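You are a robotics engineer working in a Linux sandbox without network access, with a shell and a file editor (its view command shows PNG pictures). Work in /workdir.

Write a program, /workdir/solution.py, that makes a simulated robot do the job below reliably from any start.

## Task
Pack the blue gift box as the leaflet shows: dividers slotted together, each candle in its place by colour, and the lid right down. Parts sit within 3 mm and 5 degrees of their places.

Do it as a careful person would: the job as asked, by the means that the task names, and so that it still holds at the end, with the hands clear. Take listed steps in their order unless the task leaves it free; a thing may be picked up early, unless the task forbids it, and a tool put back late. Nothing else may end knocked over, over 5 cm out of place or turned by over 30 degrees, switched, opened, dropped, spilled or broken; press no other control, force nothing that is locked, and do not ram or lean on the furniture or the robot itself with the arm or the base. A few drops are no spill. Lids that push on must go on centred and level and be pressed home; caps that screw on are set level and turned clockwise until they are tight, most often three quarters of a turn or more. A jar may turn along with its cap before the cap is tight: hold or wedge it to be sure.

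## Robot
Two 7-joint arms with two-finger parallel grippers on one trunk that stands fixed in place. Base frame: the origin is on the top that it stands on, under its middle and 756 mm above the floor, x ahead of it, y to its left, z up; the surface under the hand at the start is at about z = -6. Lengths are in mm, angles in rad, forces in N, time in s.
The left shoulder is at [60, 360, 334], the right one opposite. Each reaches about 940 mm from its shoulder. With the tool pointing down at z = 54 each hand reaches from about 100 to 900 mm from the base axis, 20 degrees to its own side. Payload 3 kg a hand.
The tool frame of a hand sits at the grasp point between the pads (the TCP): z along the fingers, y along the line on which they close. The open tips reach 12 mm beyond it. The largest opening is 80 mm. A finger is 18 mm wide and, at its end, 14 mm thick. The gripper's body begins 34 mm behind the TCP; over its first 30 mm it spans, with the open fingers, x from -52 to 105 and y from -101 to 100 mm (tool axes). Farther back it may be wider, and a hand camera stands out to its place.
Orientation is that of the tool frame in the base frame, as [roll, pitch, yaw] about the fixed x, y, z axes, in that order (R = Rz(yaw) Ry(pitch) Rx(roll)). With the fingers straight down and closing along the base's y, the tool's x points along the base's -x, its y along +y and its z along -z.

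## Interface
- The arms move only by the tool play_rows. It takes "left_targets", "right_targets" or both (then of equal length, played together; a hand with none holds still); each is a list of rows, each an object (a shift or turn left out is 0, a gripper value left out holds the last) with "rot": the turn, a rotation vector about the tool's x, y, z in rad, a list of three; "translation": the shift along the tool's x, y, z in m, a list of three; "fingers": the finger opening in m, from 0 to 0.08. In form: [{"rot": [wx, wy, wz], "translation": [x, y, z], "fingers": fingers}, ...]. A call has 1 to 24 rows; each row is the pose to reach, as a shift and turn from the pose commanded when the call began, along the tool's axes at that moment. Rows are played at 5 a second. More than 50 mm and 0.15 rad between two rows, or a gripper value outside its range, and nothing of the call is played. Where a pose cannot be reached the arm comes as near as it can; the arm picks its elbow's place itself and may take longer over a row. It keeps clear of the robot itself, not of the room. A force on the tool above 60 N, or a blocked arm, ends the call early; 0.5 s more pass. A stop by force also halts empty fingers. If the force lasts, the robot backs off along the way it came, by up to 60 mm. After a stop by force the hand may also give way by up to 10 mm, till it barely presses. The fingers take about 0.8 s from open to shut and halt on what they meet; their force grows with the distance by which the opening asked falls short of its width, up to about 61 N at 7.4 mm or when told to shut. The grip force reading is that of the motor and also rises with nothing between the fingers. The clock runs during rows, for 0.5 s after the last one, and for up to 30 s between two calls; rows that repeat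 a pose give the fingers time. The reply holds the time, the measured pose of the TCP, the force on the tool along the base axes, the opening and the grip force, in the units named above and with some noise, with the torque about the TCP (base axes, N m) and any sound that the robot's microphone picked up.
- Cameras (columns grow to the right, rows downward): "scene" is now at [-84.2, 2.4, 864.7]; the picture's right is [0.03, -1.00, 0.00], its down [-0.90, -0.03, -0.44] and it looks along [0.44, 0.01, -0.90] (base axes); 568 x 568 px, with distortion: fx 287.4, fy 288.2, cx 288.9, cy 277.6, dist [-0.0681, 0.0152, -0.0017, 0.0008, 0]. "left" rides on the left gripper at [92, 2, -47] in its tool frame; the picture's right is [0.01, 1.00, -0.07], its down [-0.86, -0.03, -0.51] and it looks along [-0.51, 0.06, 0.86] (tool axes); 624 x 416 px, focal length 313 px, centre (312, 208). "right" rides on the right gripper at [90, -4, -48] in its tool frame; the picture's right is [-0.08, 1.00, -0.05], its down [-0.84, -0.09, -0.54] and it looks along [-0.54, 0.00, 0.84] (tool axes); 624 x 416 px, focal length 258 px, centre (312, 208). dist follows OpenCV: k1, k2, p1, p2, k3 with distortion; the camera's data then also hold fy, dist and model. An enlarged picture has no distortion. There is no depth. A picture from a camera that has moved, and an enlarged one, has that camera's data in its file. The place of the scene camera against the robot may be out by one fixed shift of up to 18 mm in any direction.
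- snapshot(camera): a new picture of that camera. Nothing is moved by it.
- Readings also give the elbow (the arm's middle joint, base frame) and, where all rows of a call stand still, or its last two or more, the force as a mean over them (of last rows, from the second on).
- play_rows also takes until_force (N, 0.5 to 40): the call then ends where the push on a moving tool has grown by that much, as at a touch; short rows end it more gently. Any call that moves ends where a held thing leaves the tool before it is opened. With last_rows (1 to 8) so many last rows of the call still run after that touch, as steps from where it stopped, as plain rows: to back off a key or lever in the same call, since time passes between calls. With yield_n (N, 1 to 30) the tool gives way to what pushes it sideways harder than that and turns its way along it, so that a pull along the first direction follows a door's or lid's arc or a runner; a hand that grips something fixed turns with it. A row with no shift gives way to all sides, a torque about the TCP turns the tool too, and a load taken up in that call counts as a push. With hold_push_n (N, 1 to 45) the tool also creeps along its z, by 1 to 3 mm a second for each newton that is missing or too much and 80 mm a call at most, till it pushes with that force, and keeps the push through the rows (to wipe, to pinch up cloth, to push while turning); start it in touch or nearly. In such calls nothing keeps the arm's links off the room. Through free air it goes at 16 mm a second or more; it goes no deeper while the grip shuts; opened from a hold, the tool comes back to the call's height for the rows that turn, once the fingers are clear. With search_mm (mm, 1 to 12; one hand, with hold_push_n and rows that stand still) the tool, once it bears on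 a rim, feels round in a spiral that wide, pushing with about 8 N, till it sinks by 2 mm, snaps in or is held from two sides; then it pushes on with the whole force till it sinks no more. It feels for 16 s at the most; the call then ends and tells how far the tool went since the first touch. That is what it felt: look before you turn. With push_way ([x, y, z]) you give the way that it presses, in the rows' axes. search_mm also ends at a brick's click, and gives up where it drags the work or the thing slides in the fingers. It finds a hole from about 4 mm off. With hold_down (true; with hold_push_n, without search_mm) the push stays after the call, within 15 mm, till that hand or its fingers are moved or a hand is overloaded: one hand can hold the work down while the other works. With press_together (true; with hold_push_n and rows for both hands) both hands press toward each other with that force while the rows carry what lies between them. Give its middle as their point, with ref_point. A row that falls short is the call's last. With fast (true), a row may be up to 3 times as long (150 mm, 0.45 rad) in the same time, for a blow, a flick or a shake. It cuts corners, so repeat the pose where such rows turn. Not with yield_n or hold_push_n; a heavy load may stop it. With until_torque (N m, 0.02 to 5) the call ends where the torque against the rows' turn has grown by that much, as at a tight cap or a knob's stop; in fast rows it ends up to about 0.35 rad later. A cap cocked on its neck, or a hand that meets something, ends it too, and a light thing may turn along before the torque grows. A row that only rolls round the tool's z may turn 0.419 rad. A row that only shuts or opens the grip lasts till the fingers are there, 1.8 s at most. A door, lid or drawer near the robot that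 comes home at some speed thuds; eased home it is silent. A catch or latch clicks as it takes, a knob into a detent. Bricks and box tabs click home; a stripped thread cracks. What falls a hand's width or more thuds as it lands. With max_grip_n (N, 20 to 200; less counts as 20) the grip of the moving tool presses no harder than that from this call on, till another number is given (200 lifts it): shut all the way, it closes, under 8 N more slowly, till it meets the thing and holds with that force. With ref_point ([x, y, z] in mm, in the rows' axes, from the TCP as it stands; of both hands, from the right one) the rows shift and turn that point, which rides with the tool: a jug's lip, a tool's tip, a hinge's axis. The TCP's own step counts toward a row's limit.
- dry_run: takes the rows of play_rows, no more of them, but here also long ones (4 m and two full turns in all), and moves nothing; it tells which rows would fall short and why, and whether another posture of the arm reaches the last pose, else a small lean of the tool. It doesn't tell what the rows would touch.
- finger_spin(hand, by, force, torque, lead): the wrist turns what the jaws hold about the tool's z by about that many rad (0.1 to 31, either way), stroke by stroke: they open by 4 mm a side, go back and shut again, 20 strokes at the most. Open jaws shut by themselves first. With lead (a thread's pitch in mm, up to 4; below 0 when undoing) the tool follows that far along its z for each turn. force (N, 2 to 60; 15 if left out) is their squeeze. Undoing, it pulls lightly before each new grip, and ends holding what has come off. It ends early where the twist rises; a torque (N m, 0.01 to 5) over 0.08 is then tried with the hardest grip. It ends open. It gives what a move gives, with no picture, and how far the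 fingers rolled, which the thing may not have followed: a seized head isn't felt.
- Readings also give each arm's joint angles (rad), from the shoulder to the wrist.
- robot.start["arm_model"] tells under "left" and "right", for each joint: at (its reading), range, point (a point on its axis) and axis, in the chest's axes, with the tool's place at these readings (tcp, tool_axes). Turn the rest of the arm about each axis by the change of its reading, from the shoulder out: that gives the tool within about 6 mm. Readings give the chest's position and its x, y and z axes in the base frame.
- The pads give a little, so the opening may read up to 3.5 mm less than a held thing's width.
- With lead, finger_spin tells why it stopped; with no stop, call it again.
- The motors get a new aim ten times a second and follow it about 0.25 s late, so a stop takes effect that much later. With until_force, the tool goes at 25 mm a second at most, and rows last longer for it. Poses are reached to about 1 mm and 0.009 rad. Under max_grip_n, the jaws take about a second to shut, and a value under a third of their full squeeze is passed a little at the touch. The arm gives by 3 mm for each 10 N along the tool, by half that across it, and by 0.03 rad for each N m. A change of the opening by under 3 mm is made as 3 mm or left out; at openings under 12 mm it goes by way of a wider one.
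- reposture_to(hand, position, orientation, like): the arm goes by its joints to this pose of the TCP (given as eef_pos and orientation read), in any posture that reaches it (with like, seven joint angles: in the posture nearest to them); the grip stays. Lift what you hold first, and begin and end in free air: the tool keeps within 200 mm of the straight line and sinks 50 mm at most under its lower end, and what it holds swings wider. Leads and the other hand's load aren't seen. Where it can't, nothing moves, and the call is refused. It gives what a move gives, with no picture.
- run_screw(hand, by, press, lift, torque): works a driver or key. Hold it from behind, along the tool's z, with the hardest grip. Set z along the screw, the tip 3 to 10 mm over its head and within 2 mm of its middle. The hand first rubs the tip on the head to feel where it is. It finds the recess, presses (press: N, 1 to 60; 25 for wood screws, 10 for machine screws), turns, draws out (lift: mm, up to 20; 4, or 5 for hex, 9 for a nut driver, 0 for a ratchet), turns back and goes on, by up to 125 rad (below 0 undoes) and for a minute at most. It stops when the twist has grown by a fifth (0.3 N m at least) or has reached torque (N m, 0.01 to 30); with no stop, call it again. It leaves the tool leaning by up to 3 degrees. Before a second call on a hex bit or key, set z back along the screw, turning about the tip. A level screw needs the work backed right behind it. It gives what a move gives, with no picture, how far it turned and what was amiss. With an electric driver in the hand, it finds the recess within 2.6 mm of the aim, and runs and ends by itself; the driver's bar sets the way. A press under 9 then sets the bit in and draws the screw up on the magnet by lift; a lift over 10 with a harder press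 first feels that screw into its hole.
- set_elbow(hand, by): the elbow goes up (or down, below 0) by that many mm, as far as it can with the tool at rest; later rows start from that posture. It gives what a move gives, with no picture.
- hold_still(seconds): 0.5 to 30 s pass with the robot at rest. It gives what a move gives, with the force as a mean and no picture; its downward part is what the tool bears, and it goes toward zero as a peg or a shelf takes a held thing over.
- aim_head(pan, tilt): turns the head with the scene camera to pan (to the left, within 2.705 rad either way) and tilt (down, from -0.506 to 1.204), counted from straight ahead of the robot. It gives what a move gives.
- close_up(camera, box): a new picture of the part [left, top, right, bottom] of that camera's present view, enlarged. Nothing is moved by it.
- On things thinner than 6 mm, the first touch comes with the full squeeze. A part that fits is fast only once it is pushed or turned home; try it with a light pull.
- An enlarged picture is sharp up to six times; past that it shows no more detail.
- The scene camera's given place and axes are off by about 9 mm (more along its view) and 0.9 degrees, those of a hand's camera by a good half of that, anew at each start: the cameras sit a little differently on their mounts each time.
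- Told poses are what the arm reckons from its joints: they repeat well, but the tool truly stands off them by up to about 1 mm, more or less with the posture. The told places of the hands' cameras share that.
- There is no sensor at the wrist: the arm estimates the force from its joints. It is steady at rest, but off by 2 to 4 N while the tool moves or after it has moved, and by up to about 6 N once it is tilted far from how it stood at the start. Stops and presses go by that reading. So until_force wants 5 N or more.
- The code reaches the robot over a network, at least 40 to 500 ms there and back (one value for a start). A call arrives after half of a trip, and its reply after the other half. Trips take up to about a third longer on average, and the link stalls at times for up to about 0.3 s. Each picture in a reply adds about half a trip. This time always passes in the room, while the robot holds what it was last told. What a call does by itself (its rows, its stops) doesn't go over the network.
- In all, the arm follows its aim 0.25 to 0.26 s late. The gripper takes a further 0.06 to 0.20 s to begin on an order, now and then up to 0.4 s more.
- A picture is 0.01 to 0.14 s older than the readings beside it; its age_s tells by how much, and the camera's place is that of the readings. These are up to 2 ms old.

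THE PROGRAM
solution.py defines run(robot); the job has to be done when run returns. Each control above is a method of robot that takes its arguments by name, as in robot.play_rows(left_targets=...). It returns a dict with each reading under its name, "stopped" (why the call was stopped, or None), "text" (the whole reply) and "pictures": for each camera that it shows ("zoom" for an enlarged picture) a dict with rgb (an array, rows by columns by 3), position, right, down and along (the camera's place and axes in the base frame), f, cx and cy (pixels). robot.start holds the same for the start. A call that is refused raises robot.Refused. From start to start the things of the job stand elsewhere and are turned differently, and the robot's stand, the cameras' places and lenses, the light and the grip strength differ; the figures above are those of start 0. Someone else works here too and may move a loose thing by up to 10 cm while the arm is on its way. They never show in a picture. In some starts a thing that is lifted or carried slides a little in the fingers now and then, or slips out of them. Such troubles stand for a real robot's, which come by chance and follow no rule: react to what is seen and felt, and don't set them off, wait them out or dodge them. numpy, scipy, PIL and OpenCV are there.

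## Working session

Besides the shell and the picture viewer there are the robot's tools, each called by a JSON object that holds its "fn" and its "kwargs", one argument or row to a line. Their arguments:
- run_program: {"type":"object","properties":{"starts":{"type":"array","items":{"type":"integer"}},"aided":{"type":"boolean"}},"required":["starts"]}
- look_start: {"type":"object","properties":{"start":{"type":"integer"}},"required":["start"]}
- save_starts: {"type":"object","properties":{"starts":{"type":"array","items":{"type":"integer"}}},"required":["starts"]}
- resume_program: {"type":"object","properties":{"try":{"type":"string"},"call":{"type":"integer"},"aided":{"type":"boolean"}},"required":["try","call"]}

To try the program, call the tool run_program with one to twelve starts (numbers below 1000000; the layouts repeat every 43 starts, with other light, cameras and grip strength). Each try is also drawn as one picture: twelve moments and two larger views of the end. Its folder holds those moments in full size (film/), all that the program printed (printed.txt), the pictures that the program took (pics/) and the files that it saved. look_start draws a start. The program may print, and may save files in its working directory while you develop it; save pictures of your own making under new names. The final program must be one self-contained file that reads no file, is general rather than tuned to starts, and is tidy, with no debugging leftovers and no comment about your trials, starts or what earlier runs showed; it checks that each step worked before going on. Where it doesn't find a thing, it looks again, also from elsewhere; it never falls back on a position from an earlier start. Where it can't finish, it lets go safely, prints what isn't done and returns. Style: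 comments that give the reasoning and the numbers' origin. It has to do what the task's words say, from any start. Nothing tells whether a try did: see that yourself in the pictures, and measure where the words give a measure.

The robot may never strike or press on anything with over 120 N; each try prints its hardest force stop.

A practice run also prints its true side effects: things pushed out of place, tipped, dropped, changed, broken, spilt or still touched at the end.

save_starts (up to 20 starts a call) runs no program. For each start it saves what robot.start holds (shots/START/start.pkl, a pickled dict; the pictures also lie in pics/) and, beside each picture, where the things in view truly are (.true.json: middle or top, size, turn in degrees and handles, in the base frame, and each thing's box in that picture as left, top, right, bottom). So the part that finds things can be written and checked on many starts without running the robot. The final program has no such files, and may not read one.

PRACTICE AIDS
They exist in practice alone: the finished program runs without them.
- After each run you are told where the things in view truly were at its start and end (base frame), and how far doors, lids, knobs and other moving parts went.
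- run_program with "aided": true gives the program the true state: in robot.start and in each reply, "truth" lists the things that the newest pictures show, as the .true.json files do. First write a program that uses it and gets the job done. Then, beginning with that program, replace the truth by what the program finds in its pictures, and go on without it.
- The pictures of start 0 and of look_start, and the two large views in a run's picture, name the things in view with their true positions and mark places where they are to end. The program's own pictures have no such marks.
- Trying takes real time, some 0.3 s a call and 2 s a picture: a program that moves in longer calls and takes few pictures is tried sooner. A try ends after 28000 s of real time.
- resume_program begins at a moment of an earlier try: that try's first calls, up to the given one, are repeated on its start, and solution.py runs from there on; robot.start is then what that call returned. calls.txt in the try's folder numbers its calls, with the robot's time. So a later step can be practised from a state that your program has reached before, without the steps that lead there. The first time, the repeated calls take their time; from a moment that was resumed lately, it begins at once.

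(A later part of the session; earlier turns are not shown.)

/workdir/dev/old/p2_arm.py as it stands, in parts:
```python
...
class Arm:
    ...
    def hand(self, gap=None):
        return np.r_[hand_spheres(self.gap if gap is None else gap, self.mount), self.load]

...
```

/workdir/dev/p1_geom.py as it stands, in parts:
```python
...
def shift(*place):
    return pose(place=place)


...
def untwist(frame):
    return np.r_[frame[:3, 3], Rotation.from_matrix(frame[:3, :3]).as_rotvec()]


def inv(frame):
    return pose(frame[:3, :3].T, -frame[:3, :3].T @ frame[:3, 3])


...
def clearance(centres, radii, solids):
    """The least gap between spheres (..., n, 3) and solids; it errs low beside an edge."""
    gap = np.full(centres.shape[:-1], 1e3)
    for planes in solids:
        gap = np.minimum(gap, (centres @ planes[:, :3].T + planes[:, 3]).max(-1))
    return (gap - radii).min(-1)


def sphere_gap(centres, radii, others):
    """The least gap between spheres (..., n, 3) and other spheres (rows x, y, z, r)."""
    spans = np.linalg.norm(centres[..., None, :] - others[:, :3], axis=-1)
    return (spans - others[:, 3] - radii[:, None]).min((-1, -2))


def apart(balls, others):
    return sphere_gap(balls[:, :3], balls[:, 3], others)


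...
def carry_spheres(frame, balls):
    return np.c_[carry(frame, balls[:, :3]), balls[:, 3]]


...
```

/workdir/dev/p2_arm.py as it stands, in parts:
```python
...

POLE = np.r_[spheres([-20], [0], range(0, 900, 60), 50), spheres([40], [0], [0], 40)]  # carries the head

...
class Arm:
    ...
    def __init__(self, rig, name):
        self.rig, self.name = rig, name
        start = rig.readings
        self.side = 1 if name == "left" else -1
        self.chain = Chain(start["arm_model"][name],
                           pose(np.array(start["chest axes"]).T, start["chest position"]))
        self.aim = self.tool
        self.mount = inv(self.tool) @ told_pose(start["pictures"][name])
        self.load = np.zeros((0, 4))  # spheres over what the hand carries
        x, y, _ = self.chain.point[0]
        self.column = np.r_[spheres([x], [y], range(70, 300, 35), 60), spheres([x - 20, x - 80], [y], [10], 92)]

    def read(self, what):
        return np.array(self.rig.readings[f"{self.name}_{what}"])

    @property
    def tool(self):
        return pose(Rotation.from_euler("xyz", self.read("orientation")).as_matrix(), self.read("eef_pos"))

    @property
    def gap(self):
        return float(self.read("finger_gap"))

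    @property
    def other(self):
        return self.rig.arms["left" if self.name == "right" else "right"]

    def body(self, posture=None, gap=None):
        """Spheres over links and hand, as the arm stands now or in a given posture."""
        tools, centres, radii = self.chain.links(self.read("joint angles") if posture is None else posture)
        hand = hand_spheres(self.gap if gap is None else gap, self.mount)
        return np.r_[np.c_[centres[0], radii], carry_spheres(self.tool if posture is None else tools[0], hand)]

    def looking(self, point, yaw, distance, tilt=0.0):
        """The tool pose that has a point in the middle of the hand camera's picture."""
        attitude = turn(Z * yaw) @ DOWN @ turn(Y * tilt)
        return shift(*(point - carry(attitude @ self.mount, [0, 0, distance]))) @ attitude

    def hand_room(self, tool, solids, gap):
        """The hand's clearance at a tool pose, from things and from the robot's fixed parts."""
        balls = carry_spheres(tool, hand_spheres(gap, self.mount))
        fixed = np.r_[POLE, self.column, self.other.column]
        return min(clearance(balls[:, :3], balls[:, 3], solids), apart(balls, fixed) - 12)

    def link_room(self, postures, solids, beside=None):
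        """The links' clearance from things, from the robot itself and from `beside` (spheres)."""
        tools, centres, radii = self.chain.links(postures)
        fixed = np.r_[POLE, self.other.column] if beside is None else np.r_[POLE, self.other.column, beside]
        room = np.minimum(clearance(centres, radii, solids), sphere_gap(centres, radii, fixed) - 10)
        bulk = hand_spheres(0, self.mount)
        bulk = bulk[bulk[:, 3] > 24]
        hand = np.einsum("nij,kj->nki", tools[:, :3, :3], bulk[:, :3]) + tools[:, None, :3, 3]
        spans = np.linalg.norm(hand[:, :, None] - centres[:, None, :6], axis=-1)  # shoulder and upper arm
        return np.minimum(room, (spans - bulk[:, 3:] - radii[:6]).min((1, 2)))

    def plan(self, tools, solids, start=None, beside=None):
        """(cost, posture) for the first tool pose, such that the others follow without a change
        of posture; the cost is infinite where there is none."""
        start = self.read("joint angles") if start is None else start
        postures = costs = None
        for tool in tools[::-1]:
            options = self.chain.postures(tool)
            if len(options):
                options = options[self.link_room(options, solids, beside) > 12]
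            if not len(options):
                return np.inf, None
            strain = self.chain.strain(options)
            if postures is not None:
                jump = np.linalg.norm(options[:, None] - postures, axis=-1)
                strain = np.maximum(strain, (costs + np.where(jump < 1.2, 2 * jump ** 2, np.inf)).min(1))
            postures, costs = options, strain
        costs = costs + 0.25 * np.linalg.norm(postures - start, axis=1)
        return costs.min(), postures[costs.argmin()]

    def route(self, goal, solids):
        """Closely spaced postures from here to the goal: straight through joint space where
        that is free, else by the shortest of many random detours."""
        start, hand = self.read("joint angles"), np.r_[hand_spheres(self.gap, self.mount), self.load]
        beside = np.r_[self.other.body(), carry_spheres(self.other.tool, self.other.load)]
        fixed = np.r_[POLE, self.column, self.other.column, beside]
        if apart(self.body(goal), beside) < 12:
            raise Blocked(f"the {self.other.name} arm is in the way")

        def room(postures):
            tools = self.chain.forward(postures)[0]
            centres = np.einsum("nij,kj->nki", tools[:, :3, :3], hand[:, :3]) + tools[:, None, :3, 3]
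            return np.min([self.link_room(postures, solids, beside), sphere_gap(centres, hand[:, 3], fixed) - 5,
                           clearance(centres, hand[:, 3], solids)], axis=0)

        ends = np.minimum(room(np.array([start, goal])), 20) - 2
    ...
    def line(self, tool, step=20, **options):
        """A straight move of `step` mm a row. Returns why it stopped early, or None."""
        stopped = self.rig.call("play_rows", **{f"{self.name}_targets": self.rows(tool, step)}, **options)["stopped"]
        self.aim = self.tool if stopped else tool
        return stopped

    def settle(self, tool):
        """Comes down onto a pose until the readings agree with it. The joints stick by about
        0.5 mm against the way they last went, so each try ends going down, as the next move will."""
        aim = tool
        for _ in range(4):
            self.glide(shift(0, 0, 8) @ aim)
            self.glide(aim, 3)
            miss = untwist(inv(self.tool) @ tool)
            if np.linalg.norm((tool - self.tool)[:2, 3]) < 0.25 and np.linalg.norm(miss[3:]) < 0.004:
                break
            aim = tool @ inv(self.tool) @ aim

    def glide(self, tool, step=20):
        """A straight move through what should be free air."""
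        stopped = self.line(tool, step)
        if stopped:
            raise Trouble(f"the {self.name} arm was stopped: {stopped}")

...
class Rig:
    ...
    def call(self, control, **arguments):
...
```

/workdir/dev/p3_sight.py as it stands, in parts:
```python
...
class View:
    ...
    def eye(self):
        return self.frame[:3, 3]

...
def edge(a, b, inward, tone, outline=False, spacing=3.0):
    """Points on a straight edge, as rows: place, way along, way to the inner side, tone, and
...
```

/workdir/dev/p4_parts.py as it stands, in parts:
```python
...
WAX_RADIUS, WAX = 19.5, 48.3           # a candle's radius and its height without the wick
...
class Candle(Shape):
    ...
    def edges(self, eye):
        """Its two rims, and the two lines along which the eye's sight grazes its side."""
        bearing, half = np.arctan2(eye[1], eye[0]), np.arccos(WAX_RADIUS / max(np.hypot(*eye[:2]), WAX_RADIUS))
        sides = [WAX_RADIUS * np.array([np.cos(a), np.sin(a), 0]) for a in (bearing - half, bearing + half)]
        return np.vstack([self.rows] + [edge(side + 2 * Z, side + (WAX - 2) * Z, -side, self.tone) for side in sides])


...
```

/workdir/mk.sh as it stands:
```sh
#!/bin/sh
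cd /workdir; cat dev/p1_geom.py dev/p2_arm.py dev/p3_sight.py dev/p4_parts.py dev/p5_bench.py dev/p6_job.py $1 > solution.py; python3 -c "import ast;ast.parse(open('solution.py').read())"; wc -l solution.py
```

```bash
cd /workdir && python3 - <<'EOF'
p='dev/p2_arm.py'; s=open(p).read()
s=s.replace('''        self.load = np.zeros((0, 4))  # spheres over what the hand carries
        x, y, _ = self.chain.point[0]
        self.column = np.r_[spheres([x], [y], range(70, 300, 35), 60), spheres([x - 20, x - 80], [y], [10], 92)]
''','''        self.part = self.grip = self.width = None  # what it holds, the tool's pose on that, the width there
        self.failures = []                         # tool poses at which something went wrong
        x, y, _ = self.chain.point[0]
        self.column = np.r_[spheres([x], [y], range(70, 300, 35), 60), spheres([x - 20, x - 80], [y], [10], 92)]
        self.guard = spheres([x], [y], range(20, 350, 30), 108)  # the robot lets no hand nearer to the column
''')
s=s.replace('''    def body(self, posture=None, gap=None):''','''    @property
    def load(self):
        """Spheres over what the hand carries, in the tool frame."""
        return carry_spheres(inv(self.grip), self.part.spheres) if self.part else NO_SPHERES

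    def holds(self):
        """Whether the opening fits the part; the pads give by up to 3.5 mm."""
        return max(self.width / 3, self.width - 5) < self.gap < self.width + 3

    def body(self, posture=None, gap=None):''')
s=s.replace('''POLE = np.r_[''','''NO_SPHERES = np.zeros((0, 4))
ELBOW_ROOM = 45  # between the two arms: the robot stops an arm some 30 mm short of the other
POLE = np.r_[''',1)
s=s.replace('''        fixed = np.r_[POLE, self.column, self.other.column]
        return min(clearance(balls[:, :3], balls[:, 3], solids), apart(balls, fixed) - 12)''','''        return min(clearance(balls[:, :3], balls[:, 3], solids), apart(balls, np.r_[POLE, self.guard, self.other.guard]))''')
s=s.replace('''    def link_room(self, postures, solids, beside=None):''','''    def link_room(self, postures, solids, beside):''')
s=s.replace('''        fixed = np.r_[POLE, self.other.column] if beside is None else np.r_[POLE, self.other.column, beside]
        room = np.minimum(clearance(centres, radii, solids), sphere_gap(centres, radii, fixed) - 10)''','''        room = np.minimum(clearance(centres, radii, solids), sphere_gap(centres, radii, np.r_[POLE, self.other.guard, beside]) - 10)''')
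s=s.replace('''    def plan(self, tools, solids, start=None, beside=None):''','''    def plan(self, tools, solids, beside=NO_SPHERES):''')
s=s.replace('''        start = self.read("joint angles") if start is None else start
        postures = costs = None''','''        postures = costs = None''')
s=s.replace('''np.linalg.norm(postures - start, axis=1)
        return costs''','''np.linalg.norm(postures - self.read("joint angles"), axis=1)
        return costs''')
s=s.replace('''        beside = np.r_[self.other.body(), carry_spheres(self.other.tool, self.other.load)]
        fixed = np.r_[POLE, self.column, self.other.column, beside]
        if apart(self.body(goal), beside) < 12:
''','''        beside = np.r_[self.other.body(), carry_spheres(self.other.tool, self.other.load)] + [0, 0, 0, 20]
        fixed = np.r_[POLE, self.guard, self.other.guard, beside]
        if apart(self.body(goal), beside) + 20 < ELBOW_ROOM - 5:
''')
s=s.replace("sphere_gap(centres, hand[:, 3], fixed) - 5,","sphere_gap(centres, hand[:, 3], fixed),")
s=s.replace('''        stopped = self.rig.call("play_rows", **{f"{self.name}_targets": self.rows(tool, step)}, **options)["stopped"]
''','''        reply = self.rig.call("play_rows", **{f"{self.name}_targets": self.rows(tool, step)}, **options)
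        stopped = reply["stopped"] or ("out of reach" if "out of reach" in reply["text"] else None)
''')
s=s.replace('''        for _ in range(4):
            self.glide(shift(0, 0, 8) @ aim)
            self.glide(aim, 3)
            miss = untwist(inv(self.tool) @ tool)
            if np.linalg.norm((tool - self.tool)[:2, 3]) < 0.25 and np.linalg.norm(miss[3:]) < 0.004:
''','''        for _ in range(4):
            self.glide(shift(0, 0, 8) @ aim)
            self.glide(aim, 3)
            miss = untwist(inv(self.tool) @ tool)
            if max(np.linalg.norm((tool - self.tool)[:2, 3]), 60 * np.linalg.norm(miss[3:])) < within:
''').replace("def settle(self, tool):","def settle(self, tool, within):")
open(p,'w').write(s)

p='dev/p4_parts.py'; s=open(p).read()
s=s.replace('''    @property
    def hull(self):''','''    @property
    def spheres(self):
        """Spheres over it, in its own frame."""
        low, high = self.shape.low * self.scale, self.shape.high * self.scale
        radius = max(8, min(high - low) / 2)
        rows = [np.linspace(min(a + radius, (a + b) / 2), max(b - radius, (a + b) / 2), int(np.ceil((b - a) / radius / 1.5)))
                for a, b in zip(low, high)]
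        return spheres(*rows, radius * 1.15)

    @property
    def upright(self):
        return self.frame[2, 2] > 0.8

    @property
    def hull(self):''')
s=s.replace('''        return np.vstack([self.rows] + [edge(''','''        rings = self.rows.copy()
        side_shows = ((eye - rings[:, :3]) * rings[:, 6:9]).sum(1) < 0
        end_shows = (eye[2] - rings[:, 2]) * (rings[:, 2] - WAX / 2) > 0
        rings[side_shows != end_shows, 9:12] = self.tone
        rings[:, 8] = np.sign(WAX / 2 - rings[:, 2])
        return np.vstack([rings] + [edge(''')
open(p,'w').write(s)
EOF
cat dev/t6.py dev/t7.py
```

```text
exec(open('/workdir/dev/off.py').read())
cal=pickle.load(open('/workdir/dev/cal.pkl','rb'))
NM={'gift box':BOX,'gift box lid':LID,'gift box leaflet':LEAFLET,**{c+' votive':s for c,s in CANDLES.items()},'divider board':RACK}
for r in RUNS[:int(sys.argv[1])]:
    V,truth,rig=load(r); fix,F,s=cal[r]; Thing.set_scale=s
    for v in V:
        v.frame=v.told@fix[v.camera]
        if v.tag not in('tile','park'): continue
        side=np.sign(v.eye[1]) if v.tag=='park' else (1 if v.holds(v.project([300,400,0])) else -1)
        zone=[[90,min(-side*60,side*580)],[640,max(-side*60,side*580)]]
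        t0=time.time(); ch=Chart(v,zone,2.5,105); out=[]
        for n,sh in NM.items():
            if sh is LEAFLET: continue
            g=sorted([x for rest,span in sh.rests for x in ch.guesses(sh,shift(0,0,F[2,3])@rest,span)],key=lambda x:-x[0])
            for sc,T in g[:4]:
                t=Thing(sh,T)
                if not v.shows(t.middle[None])[0]: continue
                sup=fit([v],t,[],8) or 0; e=min(np.linalg.norm((t.middle-u['centre'])[:2]) for u in truth if u['name']==n)
                if sup>.45 or e<12: out.append('%s%s %.2f/%.2f e%.0f'%(sh.name[:4],'' if T[2,2]>.5 else '_',sc,sup,e))
        print(r[-3:],v.camera,'%.1fs'%(time.time()-t0),' | '.join(out))
exec(open('/workdir/dev/off.py').read()); exec(open('/workdir/dev/p5_bench.py').read())
import json
ims=[]
for s in range(31):
    class R: start=pickle.load(open(f'shots/{s}/start.pkl','rb'))
    T=json.load(open(glob.glob(f'/workdir/shots/{s}/pics/*scene.true.json')[0])); T=T if isinstance(T,list) else T['things']
    t0=time.time(); b=Bench(Rig(R)); v=b.first_view
    b.seek(v,[[350,-600],[780,600]],[LEAFLET]); t1=time.time()
    b.seek(v,[[100,-600],[600,600]],[BOX,LID,RACK]); b.find_cloth()
    L=[t for t in T if 'leaflet' in t['name']]; S=[t for t in T if 'shirt' in t['name']]
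    print(s,'%.1f'%(t1-t0),np.array([t.trust for t in b.things[:4]]),(b.leaflet.middle-L[0]['centre']).round() if L else None,round(np.degrees(yaw_of(b.leaflet.frame))),len(b.cloth))
    g,_=b.plan_view(); im=np.uint8(np.clip(np.exp(v.colours(g))-25,0,255))
    for c in b.cloth:
        for z in (0,100): im[abs(((g+Z*z+.1)@c[:16,:3].T+c[:16,3]).max(-1))<3]=(255,0,0)
    ims.append(im[::-1,::-1][30:,60:-60])
sheet(ims[:30],6,k=.9)
```

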